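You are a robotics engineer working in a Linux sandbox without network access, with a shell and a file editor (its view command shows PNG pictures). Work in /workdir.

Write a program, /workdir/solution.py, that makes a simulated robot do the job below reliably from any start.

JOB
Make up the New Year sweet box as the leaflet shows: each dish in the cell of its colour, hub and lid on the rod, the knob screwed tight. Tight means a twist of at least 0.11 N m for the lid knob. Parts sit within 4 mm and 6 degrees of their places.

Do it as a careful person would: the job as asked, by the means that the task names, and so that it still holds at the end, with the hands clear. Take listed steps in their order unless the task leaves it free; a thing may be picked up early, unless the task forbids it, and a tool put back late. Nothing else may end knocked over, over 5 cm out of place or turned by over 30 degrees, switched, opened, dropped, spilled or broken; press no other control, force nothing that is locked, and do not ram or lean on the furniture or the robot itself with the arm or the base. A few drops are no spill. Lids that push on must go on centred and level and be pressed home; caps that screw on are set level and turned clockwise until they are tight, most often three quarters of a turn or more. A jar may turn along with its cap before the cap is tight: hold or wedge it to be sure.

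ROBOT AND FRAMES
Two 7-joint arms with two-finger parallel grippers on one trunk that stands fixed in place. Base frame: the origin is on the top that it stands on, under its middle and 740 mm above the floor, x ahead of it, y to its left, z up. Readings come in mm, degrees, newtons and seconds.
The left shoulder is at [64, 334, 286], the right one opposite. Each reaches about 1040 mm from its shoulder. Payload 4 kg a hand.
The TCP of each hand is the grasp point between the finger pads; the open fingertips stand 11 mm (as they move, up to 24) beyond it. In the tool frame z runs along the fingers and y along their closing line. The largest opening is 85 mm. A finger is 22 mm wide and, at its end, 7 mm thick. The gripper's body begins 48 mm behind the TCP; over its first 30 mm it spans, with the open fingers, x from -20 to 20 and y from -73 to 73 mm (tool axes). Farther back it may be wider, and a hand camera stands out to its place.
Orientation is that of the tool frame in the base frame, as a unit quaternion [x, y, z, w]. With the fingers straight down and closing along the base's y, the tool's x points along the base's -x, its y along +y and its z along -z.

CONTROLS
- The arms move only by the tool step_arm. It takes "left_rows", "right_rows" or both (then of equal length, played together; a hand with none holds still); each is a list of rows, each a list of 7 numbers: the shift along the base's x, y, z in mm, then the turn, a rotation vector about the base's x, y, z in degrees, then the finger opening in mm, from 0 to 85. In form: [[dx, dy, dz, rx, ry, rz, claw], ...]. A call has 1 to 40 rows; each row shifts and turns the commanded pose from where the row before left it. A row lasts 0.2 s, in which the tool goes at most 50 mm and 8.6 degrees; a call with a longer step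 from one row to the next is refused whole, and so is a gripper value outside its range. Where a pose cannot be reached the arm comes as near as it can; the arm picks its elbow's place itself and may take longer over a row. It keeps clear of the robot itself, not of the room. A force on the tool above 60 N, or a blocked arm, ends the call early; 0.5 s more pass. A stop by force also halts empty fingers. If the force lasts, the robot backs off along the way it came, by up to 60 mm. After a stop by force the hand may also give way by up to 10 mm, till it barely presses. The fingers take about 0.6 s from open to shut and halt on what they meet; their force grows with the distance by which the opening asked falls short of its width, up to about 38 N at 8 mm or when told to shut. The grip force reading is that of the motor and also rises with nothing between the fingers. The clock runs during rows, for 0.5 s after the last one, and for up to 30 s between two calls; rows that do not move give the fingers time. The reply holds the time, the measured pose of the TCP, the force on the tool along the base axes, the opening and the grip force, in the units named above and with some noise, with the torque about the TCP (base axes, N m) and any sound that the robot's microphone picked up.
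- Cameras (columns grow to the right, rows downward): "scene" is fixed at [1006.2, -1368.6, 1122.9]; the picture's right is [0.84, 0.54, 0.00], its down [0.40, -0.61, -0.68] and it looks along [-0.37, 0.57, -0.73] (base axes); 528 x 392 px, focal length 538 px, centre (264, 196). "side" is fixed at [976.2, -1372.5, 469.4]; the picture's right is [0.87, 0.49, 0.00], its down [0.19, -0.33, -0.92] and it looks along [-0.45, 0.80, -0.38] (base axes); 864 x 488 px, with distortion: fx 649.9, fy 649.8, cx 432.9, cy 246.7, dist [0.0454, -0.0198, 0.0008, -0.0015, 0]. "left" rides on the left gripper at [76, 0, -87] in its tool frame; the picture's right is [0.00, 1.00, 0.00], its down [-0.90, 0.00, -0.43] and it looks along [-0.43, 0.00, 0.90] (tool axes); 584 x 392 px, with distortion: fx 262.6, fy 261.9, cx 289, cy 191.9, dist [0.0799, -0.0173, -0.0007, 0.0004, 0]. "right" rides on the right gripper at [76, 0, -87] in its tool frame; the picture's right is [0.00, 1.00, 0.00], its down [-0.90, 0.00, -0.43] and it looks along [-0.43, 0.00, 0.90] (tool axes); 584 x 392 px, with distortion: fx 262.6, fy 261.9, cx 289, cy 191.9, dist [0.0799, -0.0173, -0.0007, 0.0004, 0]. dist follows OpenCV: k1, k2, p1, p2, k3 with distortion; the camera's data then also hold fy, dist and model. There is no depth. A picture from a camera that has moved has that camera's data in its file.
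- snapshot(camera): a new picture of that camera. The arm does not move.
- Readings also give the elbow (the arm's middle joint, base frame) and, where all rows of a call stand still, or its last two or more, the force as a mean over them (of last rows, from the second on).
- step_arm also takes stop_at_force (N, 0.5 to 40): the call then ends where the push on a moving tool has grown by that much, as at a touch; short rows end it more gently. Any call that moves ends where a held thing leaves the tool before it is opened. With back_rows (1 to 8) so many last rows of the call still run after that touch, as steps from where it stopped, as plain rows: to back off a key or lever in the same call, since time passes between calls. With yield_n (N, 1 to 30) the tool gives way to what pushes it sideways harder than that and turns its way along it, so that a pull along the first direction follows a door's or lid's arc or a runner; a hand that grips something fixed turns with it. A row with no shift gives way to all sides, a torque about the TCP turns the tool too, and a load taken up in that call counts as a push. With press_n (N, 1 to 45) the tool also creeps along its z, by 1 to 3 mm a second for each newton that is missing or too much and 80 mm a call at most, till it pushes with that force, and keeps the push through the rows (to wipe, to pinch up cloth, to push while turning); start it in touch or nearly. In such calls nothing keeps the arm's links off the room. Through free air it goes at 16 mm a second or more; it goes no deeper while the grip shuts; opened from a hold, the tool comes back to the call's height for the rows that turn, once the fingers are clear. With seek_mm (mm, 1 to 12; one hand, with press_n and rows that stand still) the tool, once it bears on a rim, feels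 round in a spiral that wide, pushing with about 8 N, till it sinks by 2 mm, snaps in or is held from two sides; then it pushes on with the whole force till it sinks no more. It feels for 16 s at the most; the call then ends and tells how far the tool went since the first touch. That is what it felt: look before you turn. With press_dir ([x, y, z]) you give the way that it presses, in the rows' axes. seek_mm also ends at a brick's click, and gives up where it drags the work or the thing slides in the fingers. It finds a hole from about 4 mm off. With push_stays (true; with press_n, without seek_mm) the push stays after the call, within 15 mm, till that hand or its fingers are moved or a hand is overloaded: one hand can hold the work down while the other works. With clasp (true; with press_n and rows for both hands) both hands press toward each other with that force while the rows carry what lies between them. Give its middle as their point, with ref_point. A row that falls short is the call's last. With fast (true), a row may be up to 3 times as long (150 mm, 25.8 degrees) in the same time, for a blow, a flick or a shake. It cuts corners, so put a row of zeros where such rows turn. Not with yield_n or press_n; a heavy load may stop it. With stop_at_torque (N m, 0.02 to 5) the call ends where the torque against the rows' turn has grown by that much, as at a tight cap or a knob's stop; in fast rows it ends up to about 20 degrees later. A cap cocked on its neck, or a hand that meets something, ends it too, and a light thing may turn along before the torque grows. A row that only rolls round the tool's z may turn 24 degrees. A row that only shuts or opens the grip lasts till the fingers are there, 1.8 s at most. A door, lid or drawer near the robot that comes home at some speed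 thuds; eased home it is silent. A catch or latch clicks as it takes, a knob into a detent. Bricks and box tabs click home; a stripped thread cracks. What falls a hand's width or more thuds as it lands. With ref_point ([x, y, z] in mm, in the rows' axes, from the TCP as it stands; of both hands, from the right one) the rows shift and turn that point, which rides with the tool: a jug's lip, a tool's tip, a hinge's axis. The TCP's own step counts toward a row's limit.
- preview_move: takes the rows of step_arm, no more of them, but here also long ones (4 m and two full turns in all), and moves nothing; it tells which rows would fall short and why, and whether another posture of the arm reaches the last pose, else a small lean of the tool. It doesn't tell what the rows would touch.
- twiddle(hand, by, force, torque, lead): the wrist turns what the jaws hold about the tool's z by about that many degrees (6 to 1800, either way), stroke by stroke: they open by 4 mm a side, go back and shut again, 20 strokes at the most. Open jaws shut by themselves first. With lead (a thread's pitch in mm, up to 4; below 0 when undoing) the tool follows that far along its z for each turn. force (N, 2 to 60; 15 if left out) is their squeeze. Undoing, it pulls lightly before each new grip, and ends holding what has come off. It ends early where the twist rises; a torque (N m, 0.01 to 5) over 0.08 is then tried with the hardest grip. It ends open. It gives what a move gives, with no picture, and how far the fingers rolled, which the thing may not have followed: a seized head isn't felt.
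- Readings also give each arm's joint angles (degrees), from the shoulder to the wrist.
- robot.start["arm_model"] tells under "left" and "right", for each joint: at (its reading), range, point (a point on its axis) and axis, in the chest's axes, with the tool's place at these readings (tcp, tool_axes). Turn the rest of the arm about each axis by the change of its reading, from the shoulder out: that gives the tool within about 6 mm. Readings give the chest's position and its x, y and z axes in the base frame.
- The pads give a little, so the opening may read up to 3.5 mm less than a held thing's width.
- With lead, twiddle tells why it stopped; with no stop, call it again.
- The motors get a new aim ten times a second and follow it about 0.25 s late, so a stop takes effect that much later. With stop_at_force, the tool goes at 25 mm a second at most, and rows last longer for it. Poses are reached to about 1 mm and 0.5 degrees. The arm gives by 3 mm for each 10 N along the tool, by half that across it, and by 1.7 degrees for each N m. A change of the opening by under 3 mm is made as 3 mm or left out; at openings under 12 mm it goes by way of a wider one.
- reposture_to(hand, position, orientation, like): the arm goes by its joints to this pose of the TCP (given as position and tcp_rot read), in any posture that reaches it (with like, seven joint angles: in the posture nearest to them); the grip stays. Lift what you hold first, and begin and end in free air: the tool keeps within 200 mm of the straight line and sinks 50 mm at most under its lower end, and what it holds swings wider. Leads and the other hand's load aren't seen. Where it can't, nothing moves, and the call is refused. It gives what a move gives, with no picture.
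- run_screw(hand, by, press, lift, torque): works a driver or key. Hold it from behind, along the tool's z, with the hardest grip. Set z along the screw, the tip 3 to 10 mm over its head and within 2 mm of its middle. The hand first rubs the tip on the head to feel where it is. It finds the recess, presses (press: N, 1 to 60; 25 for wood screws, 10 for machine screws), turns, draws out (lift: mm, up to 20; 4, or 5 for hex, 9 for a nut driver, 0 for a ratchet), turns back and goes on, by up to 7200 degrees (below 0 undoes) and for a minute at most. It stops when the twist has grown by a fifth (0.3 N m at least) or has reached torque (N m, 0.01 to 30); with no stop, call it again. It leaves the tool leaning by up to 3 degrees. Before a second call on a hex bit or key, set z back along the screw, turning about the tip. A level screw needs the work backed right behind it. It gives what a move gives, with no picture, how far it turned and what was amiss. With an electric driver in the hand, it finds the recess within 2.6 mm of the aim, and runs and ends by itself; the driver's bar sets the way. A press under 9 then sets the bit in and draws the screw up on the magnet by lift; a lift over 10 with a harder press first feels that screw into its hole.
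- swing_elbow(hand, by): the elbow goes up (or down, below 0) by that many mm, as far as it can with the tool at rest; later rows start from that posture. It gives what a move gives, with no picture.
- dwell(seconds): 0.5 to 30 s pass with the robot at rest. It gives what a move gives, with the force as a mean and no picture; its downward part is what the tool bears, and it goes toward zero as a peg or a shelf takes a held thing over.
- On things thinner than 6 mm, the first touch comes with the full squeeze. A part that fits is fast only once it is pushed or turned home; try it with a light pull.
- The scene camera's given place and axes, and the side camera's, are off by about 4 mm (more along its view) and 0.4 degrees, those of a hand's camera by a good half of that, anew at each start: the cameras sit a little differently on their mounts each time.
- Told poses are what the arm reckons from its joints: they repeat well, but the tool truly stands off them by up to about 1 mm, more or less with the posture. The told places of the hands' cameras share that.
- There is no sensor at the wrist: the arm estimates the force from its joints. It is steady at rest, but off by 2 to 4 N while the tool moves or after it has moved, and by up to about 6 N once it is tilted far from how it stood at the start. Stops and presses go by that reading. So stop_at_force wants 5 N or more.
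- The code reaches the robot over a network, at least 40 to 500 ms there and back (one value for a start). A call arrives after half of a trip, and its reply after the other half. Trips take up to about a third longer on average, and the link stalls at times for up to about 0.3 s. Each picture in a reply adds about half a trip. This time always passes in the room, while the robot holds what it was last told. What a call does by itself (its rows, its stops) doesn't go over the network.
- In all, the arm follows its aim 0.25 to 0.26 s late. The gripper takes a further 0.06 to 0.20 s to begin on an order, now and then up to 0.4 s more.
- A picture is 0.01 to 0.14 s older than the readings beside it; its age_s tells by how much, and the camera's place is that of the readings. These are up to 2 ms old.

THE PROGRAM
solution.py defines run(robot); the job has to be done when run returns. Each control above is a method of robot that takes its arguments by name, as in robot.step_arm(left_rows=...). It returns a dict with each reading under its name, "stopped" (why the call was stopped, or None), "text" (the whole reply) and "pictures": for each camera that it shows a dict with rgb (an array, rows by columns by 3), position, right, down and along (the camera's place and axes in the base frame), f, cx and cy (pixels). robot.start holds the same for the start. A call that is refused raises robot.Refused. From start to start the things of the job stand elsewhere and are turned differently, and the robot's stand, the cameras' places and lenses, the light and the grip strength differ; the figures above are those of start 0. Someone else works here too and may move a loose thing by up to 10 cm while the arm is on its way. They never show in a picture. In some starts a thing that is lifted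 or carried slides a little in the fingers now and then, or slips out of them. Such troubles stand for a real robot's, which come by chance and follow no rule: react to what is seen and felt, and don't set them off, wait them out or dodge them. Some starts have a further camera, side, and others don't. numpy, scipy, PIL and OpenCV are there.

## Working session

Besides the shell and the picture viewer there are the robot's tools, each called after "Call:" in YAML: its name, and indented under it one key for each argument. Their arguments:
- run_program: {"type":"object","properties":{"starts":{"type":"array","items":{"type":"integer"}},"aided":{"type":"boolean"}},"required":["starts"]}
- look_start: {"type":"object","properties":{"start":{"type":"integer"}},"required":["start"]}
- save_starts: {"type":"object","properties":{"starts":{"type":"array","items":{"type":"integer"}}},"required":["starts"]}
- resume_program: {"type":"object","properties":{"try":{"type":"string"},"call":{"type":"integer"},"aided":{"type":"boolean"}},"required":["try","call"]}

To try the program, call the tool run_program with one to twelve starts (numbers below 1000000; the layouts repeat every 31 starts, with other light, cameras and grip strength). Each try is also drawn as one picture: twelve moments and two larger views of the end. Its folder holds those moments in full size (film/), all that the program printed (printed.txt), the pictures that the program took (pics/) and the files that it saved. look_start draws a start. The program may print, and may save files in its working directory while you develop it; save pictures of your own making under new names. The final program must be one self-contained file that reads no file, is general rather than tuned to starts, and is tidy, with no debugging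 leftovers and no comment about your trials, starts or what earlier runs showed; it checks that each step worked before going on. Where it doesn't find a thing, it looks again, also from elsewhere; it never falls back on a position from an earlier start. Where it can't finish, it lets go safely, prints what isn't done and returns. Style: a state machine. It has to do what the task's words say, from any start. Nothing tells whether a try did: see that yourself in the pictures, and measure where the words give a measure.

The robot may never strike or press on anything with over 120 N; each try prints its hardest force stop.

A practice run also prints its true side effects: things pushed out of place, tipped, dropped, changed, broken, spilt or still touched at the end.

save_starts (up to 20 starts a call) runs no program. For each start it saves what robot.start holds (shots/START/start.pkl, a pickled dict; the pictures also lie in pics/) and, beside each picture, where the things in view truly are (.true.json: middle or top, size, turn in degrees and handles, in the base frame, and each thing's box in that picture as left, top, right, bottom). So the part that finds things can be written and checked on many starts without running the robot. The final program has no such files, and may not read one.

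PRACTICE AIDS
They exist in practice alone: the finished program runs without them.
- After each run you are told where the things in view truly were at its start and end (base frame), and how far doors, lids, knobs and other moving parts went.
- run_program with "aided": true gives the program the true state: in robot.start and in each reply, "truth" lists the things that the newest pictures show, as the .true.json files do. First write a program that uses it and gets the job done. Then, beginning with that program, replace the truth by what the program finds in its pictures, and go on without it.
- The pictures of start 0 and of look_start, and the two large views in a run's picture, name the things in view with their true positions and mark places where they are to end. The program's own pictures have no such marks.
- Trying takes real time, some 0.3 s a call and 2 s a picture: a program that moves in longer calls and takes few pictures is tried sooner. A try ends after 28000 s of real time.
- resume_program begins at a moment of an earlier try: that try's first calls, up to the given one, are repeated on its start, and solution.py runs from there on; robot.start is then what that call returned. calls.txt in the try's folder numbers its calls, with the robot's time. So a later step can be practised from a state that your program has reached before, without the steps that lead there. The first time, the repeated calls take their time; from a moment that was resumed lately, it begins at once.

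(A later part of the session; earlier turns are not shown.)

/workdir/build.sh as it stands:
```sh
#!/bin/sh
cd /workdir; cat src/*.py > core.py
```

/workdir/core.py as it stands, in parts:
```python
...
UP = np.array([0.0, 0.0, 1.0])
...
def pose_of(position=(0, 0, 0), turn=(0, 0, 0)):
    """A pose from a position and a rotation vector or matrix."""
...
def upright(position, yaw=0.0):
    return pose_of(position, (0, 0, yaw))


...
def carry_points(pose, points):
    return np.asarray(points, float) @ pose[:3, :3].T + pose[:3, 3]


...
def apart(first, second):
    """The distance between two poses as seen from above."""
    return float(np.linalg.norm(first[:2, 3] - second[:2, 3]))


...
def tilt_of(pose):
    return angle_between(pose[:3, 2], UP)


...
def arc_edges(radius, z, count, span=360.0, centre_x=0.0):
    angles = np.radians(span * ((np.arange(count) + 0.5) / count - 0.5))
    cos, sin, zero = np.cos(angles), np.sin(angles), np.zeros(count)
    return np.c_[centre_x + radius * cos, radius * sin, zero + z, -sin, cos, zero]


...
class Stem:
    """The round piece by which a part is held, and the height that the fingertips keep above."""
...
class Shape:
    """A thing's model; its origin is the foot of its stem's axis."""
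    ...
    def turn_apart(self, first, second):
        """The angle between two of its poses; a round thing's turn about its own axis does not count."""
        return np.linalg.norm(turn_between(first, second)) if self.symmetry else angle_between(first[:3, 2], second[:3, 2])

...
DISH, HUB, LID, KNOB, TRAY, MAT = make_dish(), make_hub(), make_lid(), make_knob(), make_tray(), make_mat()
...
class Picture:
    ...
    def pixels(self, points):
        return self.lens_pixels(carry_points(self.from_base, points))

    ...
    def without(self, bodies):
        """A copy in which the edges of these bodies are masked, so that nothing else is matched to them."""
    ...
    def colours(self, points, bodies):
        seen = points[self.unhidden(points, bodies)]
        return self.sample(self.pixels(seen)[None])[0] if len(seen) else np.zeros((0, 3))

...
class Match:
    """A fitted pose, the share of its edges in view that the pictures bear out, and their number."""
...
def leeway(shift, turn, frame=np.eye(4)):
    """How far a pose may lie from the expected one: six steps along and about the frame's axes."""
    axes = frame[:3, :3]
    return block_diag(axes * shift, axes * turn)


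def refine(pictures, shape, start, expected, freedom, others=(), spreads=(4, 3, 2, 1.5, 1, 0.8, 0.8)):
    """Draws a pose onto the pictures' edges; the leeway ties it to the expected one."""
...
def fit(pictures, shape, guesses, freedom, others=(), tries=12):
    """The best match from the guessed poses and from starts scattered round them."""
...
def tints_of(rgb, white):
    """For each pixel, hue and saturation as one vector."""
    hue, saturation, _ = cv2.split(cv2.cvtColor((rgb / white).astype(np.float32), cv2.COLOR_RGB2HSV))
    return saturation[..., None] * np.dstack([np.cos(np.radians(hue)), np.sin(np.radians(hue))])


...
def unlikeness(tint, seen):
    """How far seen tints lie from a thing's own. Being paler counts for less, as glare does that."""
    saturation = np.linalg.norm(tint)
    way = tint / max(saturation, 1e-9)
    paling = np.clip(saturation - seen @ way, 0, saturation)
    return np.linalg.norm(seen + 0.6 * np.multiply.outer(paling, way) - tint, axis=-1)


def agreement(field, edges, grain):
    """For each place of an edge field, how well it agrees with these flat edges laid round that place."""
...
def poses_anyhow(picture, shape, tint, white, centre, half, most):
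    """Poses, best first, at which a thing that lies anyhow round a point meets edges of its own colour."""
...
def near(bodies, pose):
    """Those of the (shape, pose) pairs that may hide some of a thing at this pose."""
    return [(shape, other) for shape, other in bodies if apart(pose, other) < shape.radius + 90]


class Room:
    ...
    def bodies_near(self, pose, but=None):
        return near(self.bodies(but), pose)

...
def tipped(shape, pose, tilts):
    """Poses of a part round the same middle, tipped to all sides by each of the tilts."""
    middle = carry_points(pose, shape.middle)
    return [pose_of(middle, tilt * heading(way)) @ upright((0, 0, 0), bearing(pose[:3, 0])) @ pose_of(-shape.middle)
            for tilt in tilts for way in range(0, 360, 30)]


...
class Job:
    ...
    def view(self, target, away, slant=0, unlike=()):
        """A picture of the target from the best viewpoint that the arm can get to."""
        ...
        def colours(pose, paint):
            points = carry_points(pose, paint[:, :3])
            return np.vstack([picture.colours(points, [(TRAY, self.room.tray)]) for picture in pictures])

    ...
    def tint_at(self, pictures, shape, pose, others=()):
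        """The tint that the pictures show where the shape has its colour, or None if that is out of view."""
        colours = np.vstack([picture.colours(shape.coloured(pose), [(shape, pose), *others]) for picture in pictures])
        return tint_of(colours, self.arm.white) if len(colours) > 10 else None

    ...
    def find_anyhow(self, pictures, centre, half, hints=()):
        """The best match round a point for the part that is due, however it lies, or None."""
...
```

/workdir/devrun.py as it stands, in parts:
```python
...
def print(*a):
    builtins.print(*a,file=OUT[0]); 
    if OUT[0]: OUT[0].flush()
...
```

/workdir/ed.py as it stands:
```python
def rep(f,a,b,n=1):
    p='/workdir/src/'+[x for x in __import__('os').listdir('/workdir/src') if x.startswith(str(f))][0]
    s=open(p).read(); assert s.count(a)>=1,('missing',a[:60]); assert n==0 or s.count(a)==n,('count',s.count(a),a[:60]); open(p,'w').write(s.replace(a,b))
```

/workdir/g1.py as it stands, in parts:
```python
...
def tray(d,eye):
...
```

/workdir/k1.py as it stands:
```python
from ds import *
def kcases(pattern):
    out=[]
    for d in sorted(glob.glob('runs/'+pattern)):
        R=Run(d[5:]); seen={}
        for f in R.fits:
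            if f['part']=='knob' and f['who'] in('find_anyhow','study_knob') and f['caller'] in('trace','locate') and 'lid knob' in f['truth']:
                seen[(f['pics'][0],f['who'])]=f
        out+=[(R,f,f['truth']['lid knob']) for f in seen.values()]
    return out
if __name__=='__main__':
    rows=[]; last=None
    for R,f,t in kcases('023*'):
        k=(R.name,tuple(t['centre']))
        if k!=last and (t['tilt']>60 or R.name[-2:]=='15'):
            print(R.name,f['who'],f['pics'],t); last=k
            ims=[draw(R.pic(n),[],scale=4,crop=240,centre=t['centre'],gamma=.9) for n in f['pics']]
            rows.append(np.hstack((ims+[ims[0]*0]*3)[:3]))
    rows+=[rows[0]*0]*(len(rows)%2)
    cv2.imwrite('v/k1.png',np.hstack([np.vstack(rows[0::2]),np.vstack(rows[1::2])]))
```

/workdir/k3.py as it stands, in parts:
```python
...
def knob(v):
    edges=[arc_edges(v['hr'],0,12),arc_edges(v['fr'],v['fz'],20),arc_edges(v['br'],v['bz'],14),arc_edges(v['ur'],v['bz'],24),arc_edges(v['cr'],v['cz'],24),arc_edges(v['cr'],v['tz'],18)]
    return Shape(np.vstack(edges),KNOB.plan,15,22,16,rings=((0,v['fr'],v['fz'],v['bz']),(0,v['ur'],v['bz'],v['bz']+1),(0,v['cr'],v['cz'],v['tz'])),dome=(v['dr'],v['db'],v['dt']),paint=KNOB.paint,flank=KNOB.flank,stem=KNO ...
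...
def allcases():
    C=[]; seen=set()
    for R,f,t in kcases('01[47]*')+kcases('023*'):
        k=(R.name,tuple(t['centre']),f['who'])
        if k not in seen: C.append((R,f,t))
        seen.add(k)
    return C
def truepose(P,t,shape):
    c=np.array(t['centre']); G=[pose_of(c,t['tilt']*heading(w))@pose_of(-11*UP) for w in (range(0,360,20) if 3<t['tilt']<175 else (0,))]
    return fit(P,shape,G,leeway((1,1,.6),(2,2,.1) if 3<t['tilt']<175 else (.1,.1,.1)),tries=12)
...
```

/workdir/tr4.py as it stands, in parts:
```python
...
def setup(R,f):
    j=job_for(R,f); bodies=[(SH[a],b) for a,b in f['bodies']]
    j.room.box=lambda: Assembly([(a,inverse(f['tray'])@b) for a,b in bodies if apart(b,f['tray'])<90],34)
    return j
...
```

```bash
cd /workdir; cat > k4.py <<'E'
from k3 import *
V={'hr': 4.1, 'fr': 8.2, 'fz': 0.2, 'br': 8.5, 'bz': 5.0, 'ur': 12.8, 'cr': 14.7, 'cz': 7.1, 'tz': 16.0, 'dr': 14.9, 'db': 14, 'dt': 22.2}
K=knob(V)
def work(i):
    R,f,t=C[i]; P=[R.pic(n) for n in f['pics']]
    bodies=[(SH[a],b) for a,b in f['bodies']]; c=np.array(t['centre'],float)
    others=near([(a,b) for a,b in bodies if apart(b,f['tray'])<90],pose_of(c))
    tp=truepose(P,t,K).pose
    base=upright(c-K.middle+np.random.default_rng(i).normal(size=3)*1.5)
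    G=[base,*tipped(K,base,range(25,180,25)),*tipped(K,base,(180,))[:1]]
    fr=leeway((4,4,5),(10,10,1))
    ms=[refine(P,K,g,g,fr,others) for g in G]
    good=[m for m in ms if K.turn_apart(m.pose,tp)<20]; bad=[m for m in ms if K.turn_apart(m.pose,tp)>=20]
    s='%s %s %3d '%(R.name[2:].ljust(10),f['who'][:5],t['tilt'])
    for key in (lambda m:m.merit,lambda m:m.evidence):
        g=max(good,key=key) if good else Match(tp,0,0,0); b=max(bad,key=key)
        s+='| good %.2f/%3d (%2d) bad %.2f/%3d (%3d) %s'%(g.merit,g.evidence,K.turn_apart(g.pose,tp),b.merit,b.evidence,tilt_of(b.pose),'XX' if key(b)>key(g) else '  ')
    return s
C=allcases()
if __name__=='__main__':
    for r in Pool(2).imap(work,range(len(C))): print(r)
E
time python k4.py
```

```text
4_start10  study   0 | good 0.68/ 53 ( 0) bad 0.50/ 33 ( 23)   | good 0.65/ 54 ( 6) bad 0.49/ 34 ( 40)   
4_start13  study  10 | good 0.66/ 57 ( 0) bad 0.59/ 46 ( 35)   | good 0.66/ 57 ( 0) bad 0.59/ 46 ( 35)   
4_start13  study   0 | good 0.74/ 63 ( 0) bad 0.58/ 45 ( 28)   | good 0.74/ 63 ( 0) bad 0.43/ 52 (172)   
4_start19  study   0 | good 0.38/ 11 (19) bad 0.41/ 20 ( 48) XX| good 0.38/ 11 (19) bad 0.41/ 20 ( 48) XX
4_start22  study   0 | good 0.70/ 63 ( 6) bad 0.50/ 34 ( 25)   | good 0.70/ 63 ( 6) bad 0.39/ 35 (174)   
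4_start26  study  10 | good 0.72/ 66 ( 0) bad 0.56/ 42 ( 38)   | good 0.72/ 66 ( 0) bad 0.56/ 42 ( 38)   
4_start26  study   0 | good 0.77/ 67 ( 1) bad 0.61/ 49 ( 33)   | good 0.77/ 67 ( 1) bad 0.61/ 49 ( 33)   
4_start29  study  51 | good 0.42/ 39 (13) bad 0.45/ 27 ( 23) XX| good 0.42/ 39 (13) bad 0.45/ 27 ( 23)   
4_start29  study   0 | good 0.41/ 17 (19) bad 0.50/ 36 ( 47) XX| good 0.41/ 17 (19) bad 0.50/ 36 ( 47) XX
4_start3   study   0 | good 0.74/ 62 ( 1) bad 0.60/ 49 ( 40)   | good 0.74/ 62 ( 1) bad 0.60/ 49 ( 40)   
4_start4   study   0 | good 0.74/ 62 ( 0) bad 0.55/ 41 ( 42)   | good 0.74/ 62 ( 0) bad 0.42/ 46 (176)   
4_start6   study   0 | good 0.68/ 54 ( 0) bad 0.59/ 44 ( 25)   | good 0.68/ 54 ( 0) bad 0.58/ 45 ( 38)   
4_start8   study  49 | good 0.66/ 79 ( 0) bad 0.43/ 19 ( 23)   | good 0.66/ 79 ( 0) bad 0.43/ 19 ( 23)   
4_start8   study   0 | good 0.27/ -4 ( 5) bad 0.35/  8 ( 54) XX| good 0.27/ -4 ( 5) bad 0.35/  8 ( 54) XX
7_start3   study   0 | good 0.75/ 64 ( 1) bad 0.65/ 55 ( 41)   | good 0.75/ 64 ( 1) bad 0.45/ 61 (172)   
7_start4   study   0 | good 0.45/ 23 ( 7) bad 0.47/ 34 ( 52) XX| good 0.44/ 23 (16) bad 0.47/ 34 ( 52) XX
3_start11  study   0 | good 0.64/ 47 ( 0) bad 0.56/ 38 ( 26)   | good 0.64/ 47 ( 0) bad 0.56/ 41 ( 39)   
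3_start11  find_ 180 | good 0.53/ 82 ( 0) bad 0.56/ 33 ( 23) XX| good 0.53/ 83 ( 0) bad 0.43/ 49 (154)   
3_start12  study   0 | good 0.73/ 61 ( 1) bad 0.60/ 50 ( 42)   | good 0.73/ 61 ( 1) bad 0.60/ 50 ( 42)   
3_start14  study   0 | good 0.63/ 48 ( 3) bad 0.52/ 40 ( 40)   | good 0.63/ 48 ( 3) bad 0.52/ 40 ( 40)   
3_start14  find_ 180 | good 0.32/  7 ( 4) bad 0.37/ 12 ( 70) XX| good 0.32/  7 ( 4) bad 0.37/ 12 ( 70) XX
3_start15  study   0 | good 0.71/ 59 ( 2) bad 0.53/ 37 ( 22)   | good 0.71/ 59 ( 2) bad 0.42/ 49 (172)   
3_start27  study   0 | good 0.81/ 71 ( 0) bad 0.53/ 39 ( 29)   | good 0.81/ 71 ( 0) bad 0.42/ 47 (173)   
3_start27  find_ 180 | good 0.74/182 ( 0) bad 0.68/ 61 (  0)   | good 0.74/182 ( 0) bad 0.48/ 72 (151)   
3_start27  study 180 | good 0.72/289 ( 0) bad 0.58/ 75 ( 23)   | good 0.72/289 ( 0) bad 0.46/109 (153)   
3_start27  study 180 | good 0.73/164 ( 0) bad 0.69/ 55 (  1)   | good 0.73/164 ( 0) bad 0.50/ 78 (149)   
3_start27  study 180 | good 0.32/  8 ( 0) bad 0.42/ 21 ( 21) XX| good 0.32/  8 ( 0) bad 0.41/ 43 (152) XX
3_start27  study 180 | good 0.73/167 ( 0) bad 0.73/ 61 (  1)   | good 0.73/167 ( 0) bad 0.48/ 74 (150)   
3_start27  find_  83 | good 0.64/100 ( 9) bad 0.45/ 29 ( 42)   | good 0.64/100 ( 9) bad 0.45/ 29 ( 42)   
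3_start27  study  83 | good 0.65/157 ( 9) bad 0.43/ 40 ( 46)   | good 0.65/157 ( 9) bad 0.43/ 40 ( 46)   
3_start27  study   0 | good 0.53/ 36 ( 7) bad 0.59/ 46 ( 26) XX| good 0.53/ 37 (13) bad 0.44/ 54 (174) XX
3_start27  find_  83 | good 0.63/ 68 ( 8) bad 0.56/ 41 ( 29)   | good 0.63/ 68 ( 8) bad 0.42/ 46 ( 98)   
3_start9   study   0 | good 0.71/ 58 ( 1) bad 0.51/ 39 ( 40)   | good 0.71/ 58 ( 1) bad 0.44/ 56 (169)   
real	0m43.903s
user	1m25.023s
sys	0m0.347s
```

```bash
cd /workdir; python - <<'E'
from ed import rep
rep(2,'''    edges = [arc_edges(8.5, 0.3, 18), arc_edges(8.5, 6.8, 10), arc_edges(14.6, 6.8, 28), arc_edges(14.6, 16, 18)]
    paint = [arc_edges(9, 21.2, 12), arc_edges(15.1, 11, 16)]
    flank = [arc_edges(15.1, 11, 24), arc_edges(11.5, 6.8, 16)]
    return Shape(np.vstack(edges), arc_edges(15, 12, 24), 15, 22, 16, rings=((0, 8.5, 0.3, 6.8), (0, 14.6, 6.8, 16)),
                 dome=(15, 13, 22.8), paint=np.vstack(paint), flank=np.vstack(flank), stem=Stem(14.8, 7, 16, 3.5), waist=29.6)
''','''    edges = [arc_edges(4.1, 0, 12), arc_edges(8.2, 0.2, 20), arc_edges(8.5, 5, 14), arc_edges(12.8, 5, 24),
             arc_edges(14.7, 7.1, 24), arc_edges(14.7, 16, 18)]
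    paint = [arc_edges(9, 21.2, 12), arc_edges(15.1, 11, 16)]
    flank = [arc_edges(15.1, 11, 24), arc_edges(14, 6.2, 16), arc_edges(10.7, 5, 16)]
    return Shape(np.vstack(edges), arc_edges(15, 12, 24), 15, 22, 16,
                 rings=((0, 8.2, 0.2, 5), (0, 12.8, 5, 6), (0, 14.7, 7.1, 16)), dome=(14.9, 14, 22.2),
                 paint=np.vstack(paint), flank=np.vstack(flank), stem=Stem(14.8, 7, 16, 3.5), waist=29.6)
''')
E
./build.sh; cat > k5.py <<'E'
from k3 import *
import time
def knob_pose(P,pose,others):
    def worth(m): return (m.merit-.42)*m.count
    out=[]
    for fr in (leeway((4,4,5),(10,10,1)),leeway((2,2,2),(10,10,1))):
        fams=[[pose]]+[tipped(KNOB,pose,(tilt,)) if tilt%180 else tipped(KNOB,pose,(tilt,))[:1] for tilt in (0,25,50,85,115,150,180)]
        ms=[fit(P,KNOB,g,fr,others,tries=20) for g in fams]
        best=max(ms,key=worth); pose=best.pose; out.append((best,ms))
    return out
def work(a):
    i,seed=a
    R,f,t=C[i]; P=[R.pic(n) for n in f['pics']]; t0=time.time()
    bodies=[(SH[a],b) for a,b in f['bodies']]; c=np.array(t['centre'],float)
    others=near([(a,b) for a,b in bodies if apart(b,f['tray'])<90],pose_of(c))
    tp=truepose(P,t,KNOB).pose
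    base=upright(c-11*UP+np.random.default_rng([i,seed]).normal(size=3)*(1.5,1.5,3))
    s='%s %s %3d '%(R.name[2:].ljust(10),f['who'][:5],t['tilt'])
    for b,ms in knob_pose(P,base,others):
        bad=max([m for m in ms if KNOB.turn_apart(m.pose,tp)>=20],key=lambda m:(m.merit-.42)*m.count)
        s+='| %.2f/%3d d%4.1f a%3d; bad %.2f/%3d (%3d) %s'%(b.merit,(b.merit-.42)*b.count,np.linalg.norm(carry_points(b.pose,11*UP)-c),KNOB.turn_apart(b.pose,tp),bad.merit,(bad.merit-.42)*bad.count,tilt_of(bad.pose),'XX' if bad is b else '  ')
    return s+'%.0fs'%(time.time()-t0)
C=allcases()
if __name__=='__main__':
    for r in Pool(2).imap(work,[(i,0) for i in range(len(C))]): print(r)
E
time python k5.py
```

```text
4_start10  study   0 | 0.68/ 36 d 1.1 a  0; bad 0.47/  8 ( 50)   | 0.68/ 37 d 1.1 a  0; bad 0.50/ 12 ( 36)   10s
4_start13  study  10 | 0.67/ 40 d 0.7 a  1; bad 0.59/ 26 ( 34)   | 0.67/ 40 d 0.8 a  1; bad 0.59/ 27 ( 34)   7s
4_start13  study   0 | 0.75/ 46 d 0.9 a  1; bad 0.60/ 28 ( 34)   | 0.75/ 46 d 0.8 a  1; bad 0.59/ 27 ( 34)   11s
4_start19  study   0 | 0.72/ 42 d 1.0 a  0; bad 0.51/ 13 ( 36)   | 0.73/ 43 d 1.0 a  0; bad 0.52/ 14 ( 37)   7s
4_start22  study   0 | 0.71/ 40 d 0.9 a  1; bad 0.56/ 23 ( 34)   | 0.70/ 43 d 0.7 a  6; bad 0.54/ 20 ( 32)   9s
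4_start26  study  10 | 0.72/ 47 d 0.4 a  0; bad 0.59/ 26 ( 36)   | 0.73/ 49 d 0.4 a  0; bad 0.59/ 27 ( 36)   7s
4_start26  study   0 | 0.77/ 50 d 1.0 a  1; bad 0.60/ 29 ( 35)   | 0.78/ 50 d 1.1 a  2; bad 0.62/ 31 ( 34)   10s
4_start29  study  51 | 0.57/ 36 d 0.9 a  0; bad 0.45/  4 ( 22)   | 0.58/ 38 d 0.9 a  0; bad 0.44/  3 ( 21)   10s
4_start29  study   0 | 0.74/ 45 d 0.5 a  1; bad 0.60/ 29 ( 22)   | 0.74/ 45 d 0.5 a  1; bad 0.64/ 35 ( 33)   11s
4_start3   study   0 | 0.75/ 47 d 0.8 a  0; bad 0.62/ 32 ( 37)   | 0.75/ 46 d 0.7 a  0; bad 0.62/ 32 ( 39)   7s
4_start4   study   0 | 0.74/ 45 d 0.7 a  0; bad 0.61/ 30 ( 36)   | 0.74/ 45 d 0.7 a  0; bad 0.61/ 31 ( 35)   11s
4_start6   study   0 | 0.69/ 38 d 1.3 a  0; bad 0.60/ 28 ( 36)   | 0.70/ 39 d 1.3 a  0; bad 0.61/ 29 ( 35)   10s
4_start8   study  49 | 0.66/ 52 d 0.4 a  0; bad 0.48/  9 ( 24)   | 0.67/ 54 d 0.4 a  0; bad 0.48/  9 ( 24)   7s
4_start8   study   0 | 0.65/ 32 d 0.6 a  1; bad 0.53/ 18 ( 35)   | 0.66/ 36 d 0.5 a  3; bad 0.58/ 26 ( 32)   11s
7_start3   study   0 | 0.76/ 48 d 0.6 a  1; bad 0.65/ 36 ( 41)   | 0.76/ 48 d 0.6 a  1; bad 0.63/ 34 ( 42)   7s
7_start4   study   0 | 0.70/ 40 d 1.5 a  0; bad 0.47/  9 ( 38)   | 0.70/ 40 d 1.5 a  0; bad 0.55/ 22 ( 39)   12s
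3_start11  study   0 | 0.64/ 31 d 1.2 a  0; bad 0.58/ 26 ( 41)   | 0.64/ 31 d 1.1 a  0; bad 0.58/ 24 ( 36)   8s
3_start11  find_ 180 | 0.53/ 39 d 1.1 a  1; bad 0.53/ 14 ( 33)   | 0.54/ 42 d 1.4 a  1; bad 0.57/ 18 ( 21)   12s
3_start12  study   0 | 0.74/ 45 d 1.1 a  0; bad 0.58/ 25 ( 36)   | 0.75/ 46 d 1.1 a  0; bad 0.61/ 30 ( 39)   7s
3_start14  study   0 | 0.64/ 32 d 0.5 a  4; bad 0.49/ 12 ( 41)   | 0.63/ 30 d 0.8 a  0; bad 0.51/ 17 ( 39)   11s
3_start14  find_ 180 | 0.50/ 13 d 1.6 a179; bad 0.50/ 13 (  0) XX| 0.60/ 72 d 0.5 a  0; bad 0.53/ 18 (  1)   15s
3_start15  study   0 | 0.72/ 42 d 0.7 a  2; bad 0.50/ 14 ( 40)   | 0.72/ 43 d 0.7 a  2; bad 0.55/ 22 ( 35)   8s
3_start27  study   0 | 0.81/ 55 d 0.6 a  0; bad 0.56/ 22 ( 36)   | 0.81/ 55 d 0.6 a  0; bad 0.53/ 18 ( 34)   11s
3_start27  find_ 180 | 0.74/132 d 0.9 a  0; bad 0.67/ 41 (  0)   | 0.74/133 d 1.0 a  0; bad 0.68/ 41 (  0)   11s
3_start27  study 180 | 0.72/206 d 0.7 a  0; bad 0.63/ 58 (  6)   | 0.72/206 d 0.7 a  0; bad 0.67/ 69 (  2)   17s
3_start27  study 180 | 0.73/117 d 0.7 a  0; bad 0.70/ 40 (  0)   | 0.73/117 d 0.7 a  0; bad 0.69/ 38 (  2)   11s
3_start27  study 180 | 0.77/135 d 0.6 a  0; bad 0.68/ 41 (  6)   | 0.78/138 d 0.8 a  0; bad 0.53/ 47 (151)   11s
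3_start27  study 180 | 0.73/119 d 0.8 a  0; bad 0.74/ 45 (  0)   | 0.74/121 d 0.8 a  0; bad 0.74/ 45 (  0)   11s
3_start27  find_  83 | 0.65/ 68 d 0.6 a  9; bad 0.52/ 19 ( 46)   | 0.65/ 69 d 0.6 a  9; bad 0.52/ 22 ( 48)   11s
3_start27  study  83 | 0.67/112 d 0.7 a  8; bad 0.46/ 12 ( 45)   | 0.67/111 d 0.6 a  8; bad 0.47/ 15 ( 46)   18s
3_start27  study   0 | 0.78/ 50 d 0.3 a  0; bad 0.61/ 31 ( 33)   | 0.78/ 50 d 0.3 a  0; bad 0.64/ 36 ( 35)   10s
3_start27  find_  83 | 0.65/ 46 d 0.6 a  8; bad 0.56/ 22 ( 32)   | 0.66/ 49 d 0.7 a  6; bad 0.56/ 22 ( 31)   14s
3_start9   study   0 | 0.73/ 44 d 0.6 a  1; bad 0.52/ 18 ( 42)   | 0.73/ 44 d 0.6 a  1; bad 0.54/ 20 ( 37)   11s
real	2m54.920s
user	5m42.786s
sys	0m0.374s
```

```bash
cd /workdir; cat > k6.py <<'E'
from k3 import *
import time,sys
sys.argv=sys.argv[:1]+['none']
from tr4 import setup
def work(a):
    i,seed=a
    R,f,t=C[i]; j=setup(R,f); t0=time.time(); P=[R.pic(n) for n in f['pics']]
    centre=np.array([*(np.array(t['centre'][:2])+np.random.default_rng([i,seed]).normal(size=2)*30),40.])
    s='%s %s %3d '%(R.name[2:].ljust(10),f['who'][:5],t['tilt'])
    tp=truepose(P,t,KNOB).pose
    s+='tint miss %.2f '%unlikeness(j.part.tint,j.tint_at(P,KNOB,tp))
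    for Q in (P[:2],P):
        m=j.find_anyhow(Q,centre,100,[upright((*centre[:2],8))])
        s+='| '+(m and '%.2f/%d d %.1f a %d'%(m.merit,m.evidence,np.linalg.norm(carry_points(m.pose,11*UP)-t['centre']),KNOB.turn_apart(m.pose,tp)) or 'None')
    return s+' %.0fs'%(time.time()-t0)
C=[c for c in allcases() if c[2]['tilt']>20 or c[0].name[-1] in '39']
if __name__=='__main__':
    for r in Pool(2).imap(work,[(i,0) for i in range(len(C))]): print(r)
E
time python k6.py
```

```text
4_start13  study  10 tint miss 0.06 | 0.69/37 d 1.8 a 1| 0.67/60 d 0.7 a 1 24s
4_start13  study   0 tint miss 0.07 | 0.73/37 d 1.0 a 1| 0.75/64 d 0.8 a 1 34s
4_start19  study   0 tint miss 0.06 | 0.73/38 d 0.9 a 0| 0.73/60 d 1.1 a 1 24s
4_start29  study  51 tint miss 0.08 | 0.59/43 d 1.0 a 0| 0.59/67 d 0.9 a 0 25s
4_start29  study   0 tint miss 0.09 | 0.69/40 d 0.4 a 32| 0.75/63 d 0.5 a 1 32s
4_start3   study   0 tint miss 0.02 | 0.75/39 d 1.0 a 0| 0.75/64 d 0.8 a 0 22s
4_start8   study  49 tint miss 0.05 | 0.64/49 d 0.4 a 0| 0.66/79 d 0.4 a 0 22s
7_start3   study   0 tint miss 0.03 | 0.76/40 d 0.6 a 0| 0.77/66 d 0.5 a 0 22s
3_start11  find_ 180 tint miss 0.10 | 0.58/24 d 2.8 a 159| 0.54/83 d 1.1 a 1 33s
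3_start14  find_ 180 tint miss 0.11 | None| None 36s
3_start27  find_ 180 tint miss 0.05 | 0.75/124 d 0.9 a 0| 0.74/183 d 1.0 a 0 32s
3_start27  study 180 tint miss 0.06 | 0.75/124 d 0.9 a 0| 0.72/290 d 0.7 a 0 48s
3_start27  study 180 tint miss 0.07 | 0.73/106 d 0.5 a 0| 0.73/164 d 0.7 a 0 32s
3_start27  study 180 tint miss 0.05 | 0.76/115 d 0.8 a 0| 0.78/183 d 0.6 a 0 30s
3_start27  study 180 tint miss 0.06 | 0.75/111 d 1.0 a 0| 0.73/167 d 0.8 a 0 32s
3_start27  find_  83 tint miss 0.12 | 0.61/53 d 0.7 a 10| 0.66/105 d 0.6 a 9 31s
3_start27  study  83 tint miss 0.11 | 0.61/54 d 0.7 a 9| 0.67/165 d 0.6 a 9 48s
3_start27  find_  83 tint miss 0.07 | None| 0.62/42 d 0.6 a 8 27s
3_start9   study   0 tint miss 0.05 | 0.74/38 d 0.7 a 0| 0.74/61 d 0.6 a 1 32s
real	5m8.827s
user	9m42.153s
sys	0m0.537s
```

```bash
cd /workdir; cat > k7.py <<'E'
from k6 import *
R,f,t=[c for c in C if c[0].name=='023_start14' and c[2]['tilt']>100][0]
j=setup(R,f); P=[R.pic(n) for n in f['pics']]; tp=truepose(P,t,KNOB).pose
centre=np.array([*(np.array(t['centre'][:2])+20),40.])
boxed=[(m,j.room.tray@s) for m,s in j.room.box().members]; Q=[p.without(boxed) for p in P]
print('true masked',fit(Q,KNOB,[tp],LOOSE,near(boxed,tp),tries=16), 'unmasked',fit(P,KNOB,[tp],LOOSE,near(boxed,tp),tries=16).merit)
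ims=[]
for p,q in zip(P,Q):
    G=poses_anyhow(p,KNOB,j.part.tint,j.arm.white,centre,100,250)
    def pd(g): return np.linalg.norm(p.pixels(carry_points(g,11*UP)[None])-p.pixels(np.array([t['centre']],float)))
    print(len(G),[(k,int(pd(g)),int(carry_points(g,11*UP)[2]),int(tilt_of(g))) for k,g in enumerate(G) if pd(g)<15][:12])
    im=(p.rgb*(.4+.6*q.free[...,None]))[...,::-1].astype(np.uint8).copy()
    for g in G: cv2.circle(im,tuple(p.pixels(carry_points(g,11*UP)[None])[0].astype(int).tolist()),1,(0,255,0),-1)
    ims.append(im)
cv2.imwrite('v/k7.png',np.vstack([np.hstack(ims[:2]),np.hstack([ims[2],ims[2]*0])]))
E
python k7.py
```

```text
true masked Match(pose=array([[ 9.99643027e-01, -2.14471821e-02, -1.59322660e-02,
         5.26993486e+02],
       [-2.17553804e-02, -9.99574506e-01, -1.94296210e-02,
        -6.05895392e+02],
       [-1.55087763e-02,  1.97692977e-02, -9.99684277e-01,
         8.84576198e+01],
       [ 0.00000000e+00,  0.00000000e+00,  0.00000000e+00,
         1.00000000e+00]]), quality=0.624791636214514, count=227, merit=0.5933267733985604) unmasked 0.5939691349221955
66 [(0, 1, 41, 56), (1, 2, 40, 36), (2, 3, 40, 43), (3, 2, 40, 50), (4, 2, 18, 28), (5, 2, 62, 39), (6, 4, 63, 60), (7, 4, 62, 44), (8, 5, 62, 29), (9, 2, 40, 9), (10, 6, 43, 151), (11, 2, 62, 8)]
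70 [(0, 4, 18, 26), (1, 5, 19, 63), (2, 1, 84, 9), (3, 5, 18, 33), (4, 2, 62, 42), (5, 5, 21, 170), (6, 5, 41, 81), (7, 5, 40, 11), (8, 7, 19, 62), (9, 2, 40, 51), (10, 3, 63, 76), (11, 1, 85, 73)]
56 [(0, 8, 21, 164), (1, 7, 18, 51), (2, 6, 40, 38), (3, 8, 18, 29), (4, 8, 19, 87), (5, 6, 18, 16), (6, 12, 19, 84), (7, 7, 19, 58), (8, 7, 19, 67), (9, 3, 63, 63), (10, 3, 62, 53), (11, 12, 20, 106)]
```

View /workdir/v/k7.png

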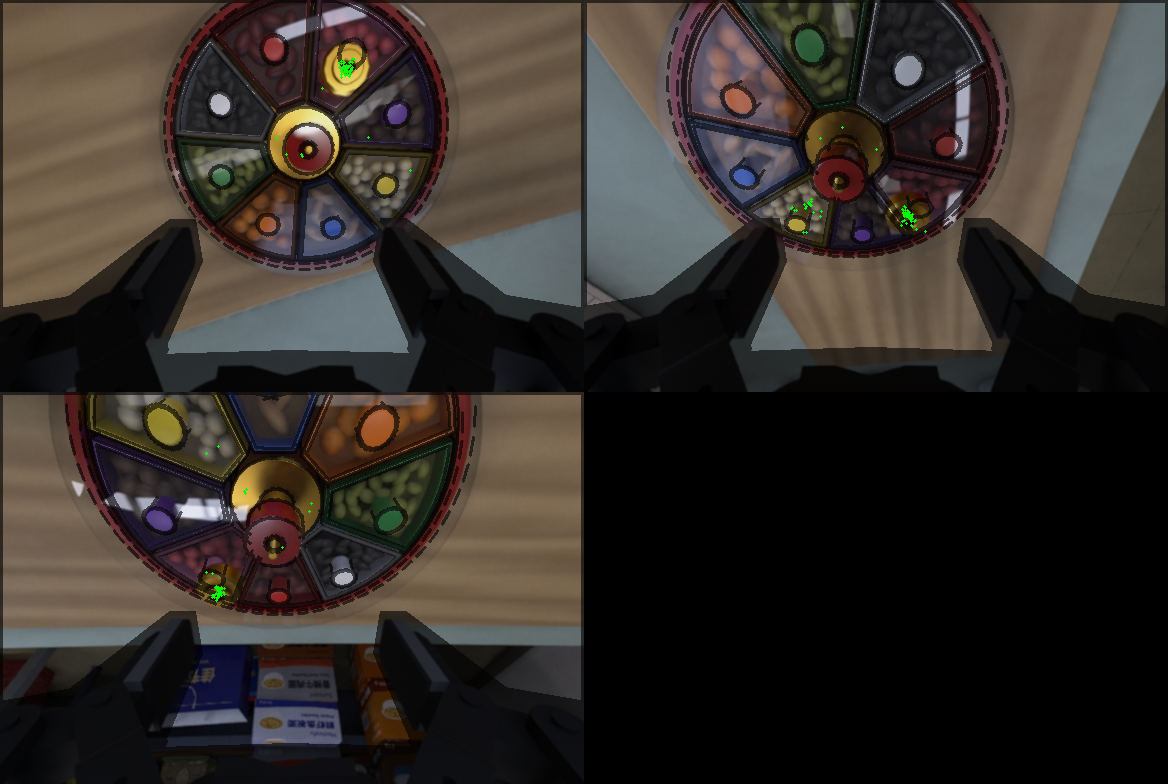

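```bash
cd /workdir; python - <<'E'
from ed import rep
rep(3,'''    places = np.vstack([view.points for view in views])
''','''    places = np.array([view.points.reshape(-1, 3) for view in views])
''')
rep(3,'''        scores = agreement(field.astype(np.float32), flat, 3)
        options.append((scores.max(), pose, places.reshape(-1, 3)[scores.argmax()]))
    poses = []
    for _, pose, place in sorted(options, key=lambda option: -option[0]):
''','''        scores = agreement(field.astype(np.float32), flat, 3).reshape(len(views), -1)
        options += [((rank, -scores[level].max()), pose, places[level, scores[level].argmax()])
                    for rank, level in enumerate(np.argsort(-scores.max(1)))]
    poses = []
    for _, pose, place in sorted(options, key=lambda option: option[0]):
''')
rep(3,'''    @property
    def evidence(self):
        """How many more of its edges are borne out than would be by chance."""
        return (self.merit - 0.3) * self.count
''','''    @property
    def evidence(self):
        """How many more of its edges are borne out than would be by chance."""
        return (self.merit - 0.3) * self.count
''')
rep(6,'''        guesses = [knob.pose, upright(centre - KNOB.middle), *tipped(KNOB, knob.pose, range(25, 180, 25))]
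        knob.pose = fit(self.pictures, KNOB, guesses, leeway((4, 4, 5), (10, 10, 1)), tries=20).pose
''','''        others = self.room.bodies_near(knob.pose, but=knob)
        for shift in (4.5, 2):
            families = [[knob.pose], *(tipped(KNOB, knob.pose, (tilt,)) for tilt in (0, 25, 50, 85, 115, 150, 180))]
            matches = [fit(self.pictures, KNOB, guesses, leeway(shift, (10, 10, 1)), others, tries=20) for guesses in families]
            knob.pose = max(matches, key=lambda match: (match.merit - 0.42) * match.count).pose
''')
rep(6,'''            for tilt in tilts for way in range(0, 360, 30)]''','''            for tilt in tilts for way in range(0, 360, 30 if tilt % 180 else 360)]''')
E
./build.sh; sed -i "s/^C=\[c for c in allcases.*/C=[c for c in allcases() if c[2]['tilt']>60 and c[1]['who']=='find_anyhow']/; s/\[(i,0) for i in range(len(C))\]/[(i,s) for i in range(len(C)) for s in (0,1)]/" k6.py; time python k6.py
```

```text
3_start11  find_ 180 tint miss 0.10 | None| 0.54/85 d 1.1 a 1 44s
3_start11  find_ 180 tint miss 0.10 | 0.58/25 d 2.8 a 158| 0.54/85 d 1.1 a 1 45s
3_start14  find_ 180 tint miss 0.11 | None| None 43s
3_start14  find_ 180 tint miss 0.11 | None| None 43s
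3_start27  find_ 180 tint miss 0.05 | 0.75/122 d 0.9 a 0| 0.75/184 d 1.0 a 0 38s
3_start27  find_ 180 tint miss 0.05 | 0.75/124 d 0.9 a 0| 0.74/182 d 1.0 a 0 39s
3_start27  find_  83 tint miss 0.12 | 0.61/52 d 0.7 a 10| 0.65/103 d 0.6 a 9 39s
3_start27  find_  83 tint miss 0.12 | 0.61/52 d 0.7 a 9| 0.66/105 d 0.6 a 9 37s
3_start27  find_  83 tint miss 0.07 | None| None 39s
3_start27  find_  83 tint miss 0.07 | None| 0.67/46 d 0.7 a 4 40s
real	3m25.699s
user	6m45.993s
sys	0m0.389s
```

```bash
cd /workdir; cat > k7.py <<'E'
from k6 import *
def dbg(i):
    R,f,t=C[i]; out=[]
    j=setup(R,f); P=[R.pic(n) for n in f['pics']]; tp=truepose(P,t,KNOB).pose
    centre=np.array([*(np.array(t['centre'][:2])+20),40.])
    boxed=[(m,j.room.tray@s) for m,s in j.room.box().members]; Q=[p.without(boxed) for p in P]
    def d(g): return round(np.linalg.norm(carry_points(g,11*UP)-t['centre']))
    G=[g for p in P for g in poses_anyhow(p,KNOB,j.part.tint,j.arm.white,centre,100,250)]
    def col(g):
        s=j.tint_at(P,KNOB,g); return 9 if s is None else unlikeness(j.part.tint,s)
    G2=[g for g in G if col(g)<.45]
    out.append('%s %d guesses %d coloured %d near %s'%(R.name,t['tilt'],len(G),len(G2),[(d(g),int(KNOB.turn_apart(g,tp))) for g in G2 if d(g)<9][:12]))
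    r=sorted([refine(Q,KNOB,g,g,ROUGH,spreads=(6,5,4,3,2,1.5,1,.8)) for g in G2],key=lambda m:-m.evidence)
    out.append(' rough top %s'%[(d(m.pose),int(KNOB.turn_apart(m.pose,tp)),round(m.merit,2),int(m.evidence)) for m in r[:10]])
    out.append(' rough near %s'%[(k,d(m.pose),int(KNOB.turn_apart(m.pose,tp)),round(m.merit,2),int(m.evidence)) for k,m in enumerate(r) if d(m.pose)<6][:10])
    def share(g):
        c=carry_points(g,11*UP); v=[]
        for p in P:
            ax=p.pose[:3,:2]; pts=c+np.vstack([arc_edges(r,0,int(r*2))[:,:2] for r in (4,8,11)])@ax.T
            cs=p.colours(pts,[])
            if len(cs)>10: v.append(np.mean(np.exp(-(unlikeness(j.part.tint,tints_of(cs[None],j.arm.white))/.22)**2)))
        return np.mean(v) if v else 0
    s=sorted([(round(share(m.pose),2),d(m.pose)) for m in r],reverse=True); out.append(' share true %.2f top %s'%(share(tp),[(float(a),b) for a,b in s[:10]]))
    return '\n'.join(out)
for r in Pool(2).imap(dbg,range(len(C))): print(r)
E
python k7.py
```

```text
023_start11 180 guesses 506 coloured 506 near [(3, 131), (1, 154), (2, 168), (2, 125), (3, 114), (5, 26), (3, 18), (3, 115), (4, 29), (5, 39), (4, 47), (0, 118)]
 rough top [(1, 1, 0.51, 79), (1, 1, 0.5, 78), (1, 1, 0.5, 75), (1, 2, 0.48, 70), (1, 14, 0.39, 34), (1, 15, 0.38, 32), (1, 14, 0.38, 30), (1, 133, 0.51, 30), (3, 159, 0.5, 28), (6, 132, 0.47, 26)]
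 rough near [(0, 1, 1, 0.51, 79), (1, 1, 1, 0.5, 78), (2, 1, 1, 0.5, 75), (3, 1, 2, 0.48, 70), (4, 1, 14, 0.39, 34), (5, 1, 15, 0.38, 32), (6, 1, 14, 0.38, 30), (7, 1, 133, 0.51, 30), (8, 3, 159, 0.5, 28), (10, 1, 19, 0.37, 25)]
 share true 0.58 top [(0.86, 109), (0.86, 107), (0.84, 112), (0.84, 109), (0.83, 110), (0.82, 123), (0.81, 116), (0.8, 120), (0.8, 118), (0.8, 116)]
023_start14 180 guesses 504 coloured 496 near [(8, 88), (8, 106), (8, 112), (8, 94), (7, 116), (7, 144), (8, 123), (7, 136), (7, 151), (7, 129), (7, 150), (7, 136)]
 rough top [(14, 168, 0.45, 14), (15, 119, 0.34, 4), (35, 128, 0.33, 4), (12, 144, 0.33, 3), (34, 170, 0.32, 2), (10, 84, 0.32, 2), (62, 131, 0.32, 2), (34, 146, 0.31, 2), (61, 53, 0.32, 1), (8, 174, 0.31, 1)]
 rough near [(25, 3, 141, 0.3, 0), (41, 3, 144, 0.29, -1)]
 share true 0.80 top [(0.84, 3), (0.83, 3), (0.81, 7), (0.8, 8), (0.8, 8), (0.8, 8), (0.8, 7), (0.8, 7), (0.79, 8), (0.79, 8)]
023_start27 180 guesses 436 coloured 434 near [(4, 124), (2, 164), (3, 120), (3, 137), (4, 108), (5, 16), (3, 157), (2, 132), (3, 16), (3, 24), (5, 40), (5, 31)]
 rough top [(1, 0, 0.74, 180), (1, 0, 0.74, 179), (1, 0, 0.73, 179), (1, 0, 0.73, 177), (1, 2, 0.72, 174), (2, 17, 0.5, 81), (1, 28, 0.48, 72), (3, 21, 0.47, 67), (1, 36, 0.47, 63), (1, 19, 0.45, 63)]
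 rough near [(0, 1, 0, 0.74, 180), (1, 1, 0, 0.74, 179), (2, 1, 0, 0.73, 179), (3, 1, 0, 0.73, 177), (4, 1, 2, 0.72, 174), (5, 2, 17, 0.5, 81), (6, 1, 28, 0.48, 72), (7, 3, 21, 0.47, 67), (8, 1, 36, 0.47, 63), (9, 1, 19, 0.45, 63)]
 share true 0.78 top [(0.8, 3), (0.8, 3), (0.79, 6), (0.79, 4), (0.79, 4), (0.79, 4), (0.79, 4), (0.79, 3), (0.79, 2), (0.79, 2)]
023_start27 83 guesses 458 coloured 458 near [(4, 122), (3, 43), (4, 112), (3, 88), (3, 69), (5, 56), (4, 91), (4, 65), (4, 74), (5, 124), (5, 98), (4, 77)]
 rough top [(1, 9, 0.65, 103), (1, 8, 0.65, 102), (1, 6, 0.49, 54), (1, 37, 0.47, 34), (1, 39, 0.47, 31), (1, 33, 0.38, 30), (1, 41, 0.45, 29), (1, 37, 0.37, 27), (1, 140, 0.43, 25), (1, 137, 0.43, 24)]
 rough near [(0, 1, 9, 0.65, 103), (1, 1, 8, 0.65, 102), (2, 1, 6, 0.49, 54), (3, 1, 37, 0.47, 34), (4, 1, 39, 0.47, 31), (5, 1, 33, 0.38, 30), (6, 1, 41, 0.45, 29), (7, 1, 37, 0.37, 27), (8, 1, 140, 0.43, 25), (9, 1, 137, 0.43, 24)]
 share true 0.76 top [(0.76, 8), (0.76, 2), (0.76, 2), (0.76, 2), (0.75, 12), (0.75, 11), (0.75, 10), (0.75, 7), (0.75, 3), (0.75, 3)]
023_start27 83 guesses 604 coloured 604 near [(7, 27), (6, 152), (5, 121), (5, 95), (6, 50), (6, 100), (8, 78), (8, 87), (6, 73), (5, 81), (8, 77), (5, 77)]
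 rough top [(1, 11, 0.6, 38), (139, 105, 0.5, 26), (114, 134, 0.4, 23), (134, 128, 0.41, 21), (129, 144, 0.46, 21), (6, 96, 0.42, 21), (2, 75, 0.38, 20), (72, 105, 0.36, 18), (3, 80, 0.37, 18), (124, 76, 0.43, 16)]
 rough near [(0, 1, 11, 0.6, 38), (6, 2, 75, 0.38, 20), (8, 3, 80, 0.37, 18), (11, 1, 103, 0.45, 15), (14, 1, 47, 0.4, 14), (41, 3, 70, 0.38, 9), (58, 5, 62, 0.36, 4), (64, 2, 148, 0.32, 4), (91, 5, 127, 0.31, 1), (95, 4, 81, 0.31, 1)]
 share true 0.70 top [(0.75, 90), (0.74, 88), (0.74, 85), (0.74, 6), (0.74, 2), (0.73, 90), (0.73, 88), (0.73, 86), (0.73, 85), (0.72, 85)]
```

```bash
cd /workdir; python - <<'E'
from ed import rep
rep(3,"for z in (20, 42, 64, 86)]","for z in (19, 39, 59, 79)]")
E
./build.sh; time python k6.py
```

```text
3_start11  find_ 180 tint miss 0.10 | 0.58/24 d 2.9 a 158| 0.54/86 d 1.3 a 1 41s
3_start11  find_ 180 tint miss 0.10 | 0.58/24 d 2.8 a 158| 0.54/85 d 1.1 a 1 41s
3_start14  find_ 180 tint miss 0.11 | 0.62/56 d 0.4 a 0| 0.59/68 d 0.6 a 1 46s
3_start14  find_ 180 tint miss 0.11 | 0.62/57 d 0.4 a 0| 0.60/69 d 0.4 a 0 45s
3_start27  find_ 180 tint miss 0.05 | 0.75/123 d 0.9 a 0| 0.74/182 d 1.0 a 0 41s
3_start27  find_ 180 tint miss 0.05 | 0.75/123 d 0.9 a 0| 0.74/183 d 1.0 a 0 40s
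3_start27  find_  83 tint miss 0.12 | 0.60/51 d 0.7 a 9| 0.65/103 d 0.6 a 9 42s
3_start27  find_  83 tint miss 0.12 | 0.61/53 d 0.8 a 8| 0.66/105 d 0.6 a 9 41s
3_start27  find_  83 tint miss 0.07 | None| 0.68/48 d 0.7 a 4 40s
3_start27  find_  83 tint miss 0.07 | None| None 39s
real	3m29.100s
user	6m54.506s
sys	0m0.251s
```

```bash
cd /workdir; for r in 023_start9 023_start12 014_start3 014_start10; do grep -A14 "== pick lid" runs/$r/verbose.txt | grep "#" | head -6 | cut -c1-130; echo; done; cat q3.py
```

```text
   #369 871s step[10] r [802.1, -729.5, 109.2] gap 85.2 F [-1.1, -0.5, 0.2] q [-23, 66, 16, 40, -18, 45, 6] 
   #371 873s step[5] r [801.6, -729.6, 80.6] gap 53.2 F [-0.1, -0.6, 1.1] q [-24, 68, 15, 41, -18, 42, 7] 
   #372 875s step[6] r [801.9, -729.2, 59.8] gap 53.2 F [-0.5, 0.4, 1.3] q [-24, 69, 14, 42, -18, 41, 8] 
   #373 876s step[2] r [801.8, -729.2, 59.7] gap 53.2 F [-0.5, 0.4, 1.2] q [-24, 69, 14, 42, -18, 41, 8] 
   #374 878s step[5] r [801.9, -729.2, 59.8] gap 29.6 F [-0.7, -0.3, 1.3] q [-24, 69, 14, 42, -18, 41, 8] 
   #376 882s step[19] r [571.3, -606.2, 156.1] gap 29.6 F [0.8, 0.3, -0.8] q [-53, 36, -19, 97, -23, 31, 67] 

   #429 1160s step[10] r [818.9, -680.0, 108.4] gap 85.2 F [1.6, 0.5, -1.3] q [-22, 65, 6, 42, -1, 44, -8] 
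   #431 1162s step[5] r [817.7, -680.9, 81.2] gap 53.2 F [0.1, -0.8, -1.3] q [-22, 66, 5, 44, -1, 40, -7] 
   #432 1164s step[6] r [817.6, -681.3, 59.2] gap 53.2 F [1.3, -0.2, -0.8] q [-22, 68, 4, 44, -1, 38, -7] 
   #433 1165s step[2] r [817.5, -681.3, 59.4] gap 53.2 F [1.5, -0.1, -0.8] q [-22, 68, 4, 44, -1, 38, -7] 
   #434 1167s step[5] r [817.4, -681.3, 59.4] gap 30.8 F [1.5, -0.2, -0.5] q [-22, 68, 5, 44, -1, 39, -7] 
   #436 1170s step[10] r [684.6, -639.6, 156.0] gap 38.8 F [0.9, 0.5, -1.1] q [-8, 45, 21, 78, 1, 33, -33] 

   #232 439s step[11] r [771.4, -773.8, 109.4] gap 85.1 F [-0.4, -0.8, 1.9] q [-35, 65, -8, 41, 8, 44, -1] 
   #234 441s step[5] r [771.6, -773.6, 81.6] gap 53.3 F [-1.6, -2.0, 1.3] q [-33, 67, -6, 42, 9, 41, -6] 
   #235 443s step[6] r [771.9, -772.9, 59.2] gap 53.3 F [-0.9, -2.0, 2.9] q [-33, 69, -5, 43, 9, 39, -6] 
   #236 444s step[2] r [771.9, -772.9, 59.4] gap 53.3 F [-0.8, -2.1, 2.6] q [-33, 68, -6, 43, 9, 39, -6] 
   #237 446s step[5] r [771.9, -772.9, 59.4] gap 31.1 F [-1.7, -0.7, 1.2] q [-33, 68, -5, 43, 9, 39, -6] 
   #239 451s step[20] r [571.3, -605.8, 155.1] gap 31.1 F [0.9, -1.7, -0.1] q [-66, 42, -42, 97, 10, 28, 40] 

   #268 483s step[9] r [250.0, 196.8, 106.2] gap 84.8 F [-2.7, -0.2, 0.2] q [50, 51, -38, 77, 32, 63, -49] 
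   #270 485s step[5] r [250.2, 197.3, 78.5] gap 52.8 F [-2.2, -0.6, 0.7] q [51, 53, -37, 78, 33, 60, -50] 
   #271 487s step[6] r [250.1, 197.2, 57.0] gap 52.8 F [-0.7, -0.2, 1.1] q [52, 54, -36, 79, 34, 58, -51] 
   #272 488s step[2] r [250.2, 197.1, 57.0] gap 52.8 F [-0.6, -0.2, 1.0] q [52, 54, -36, 79, 34, 58, -51] 
   #273 490s step[5] r [250.2, 197.1, 57.0] gap 32.1 F [-0.7, -0.9, 0.9] q [52, 54, -36, 79, 34, 57, -51] 
   #275 495s step[21] r [270.0, -64.9, 153.0] gap 32.1 F [-0.5, 0.7, 0.6] q [20, 22, -41, 118, 20, 47, -48] 

from ds import *
from multiprocessing import Pool
class FR:
    Refused=Exception
    def __init__(s): s.start=pickle.load(open('shots/1/start.pkl','rb'))
def rest(shape,att,xy):
    p=pose_of(turn=att); return shifted(p,np.r_[xy,8]-np.r_[carry_points(p,shape.middle)[:2],shape.lowest(p)])
def stable(shape):
    from scipy.spatial import ConvexHull
    pts=np.vstack([shape.edges,*shape.foot])[:,:3]; com=np.array([2. if shape is DISH else 0,0,.55*shape.deck+1]); h=ConvexHull(pts); out=[]
    for eq,s in zip(h.equations,h.simplices):
        n=eq[:3]; foot=com-(com@n+eq[3])*n
        if (h.equations[:,:3]@foot+h.equations[:,3]).max()<1e-3 and not any(angle_between(n,o)<15 for o in out): out.append(n)
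    return out
def work(a):
    name,n=a; shape=SH[name]; r=FR(); arms=Arm(r,'right'),Arm(r,'left'); arm=arms[0]; room=Room(arms)
    room.tray=upright((577,-605,8)); room.mat=upright((552,-602,8),-45); rng=np.random.default_rng(1)
    part=Part('x',shape,None,CELLS[0],35); room.parts=[part]; res=[]
    base=Rotation.align_vectors([-UP],[n])[0].as_matrix()
    for k in range(10):
        while True:
            xy=carry_points(room.mat,(rng.uniform(-380,100),rng.uniform(-150,150),0))[:2]
            if np.linalg.norm(xy-room.tray[:2,3])>165: break
        part.pose=rest(shape,upright((0,0,0),rng.uniform(0,360))[:3,:3]@base,xy); arm.load=None
        g=room.grasps(arm,part)
        if not g: res.append('--'); continue
        tool,arm.load=g[0]; hold=inverse(tool)@part.pose; arm.tool=tool
        st=room.stagings(arm,part,hold,room.free_spots(arm,part)[0])
        res.append('%d:%s'%(arm.load,'%.0f'%tilt_of(min(st,key=lambda s:s[0])[1]@hold) if st else 'x'))
    return '%s n %s tilt %.0f  %s'%(name,n.round(1),tilt_of(part.pose),' '.join(res))
A=[('DISH',n) for n in stable(DISH) if n[2]>-.5]+[(k,np.array([np.sin(np.radians(t)),0,-np.cos(np.radians(t))])) for k in('HUB','KNOB') for t in (90,130,180)]
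if __name__=='__main__':
    print()
    for r in Pool(2).imap(work,A): print(r,flush=True)
```

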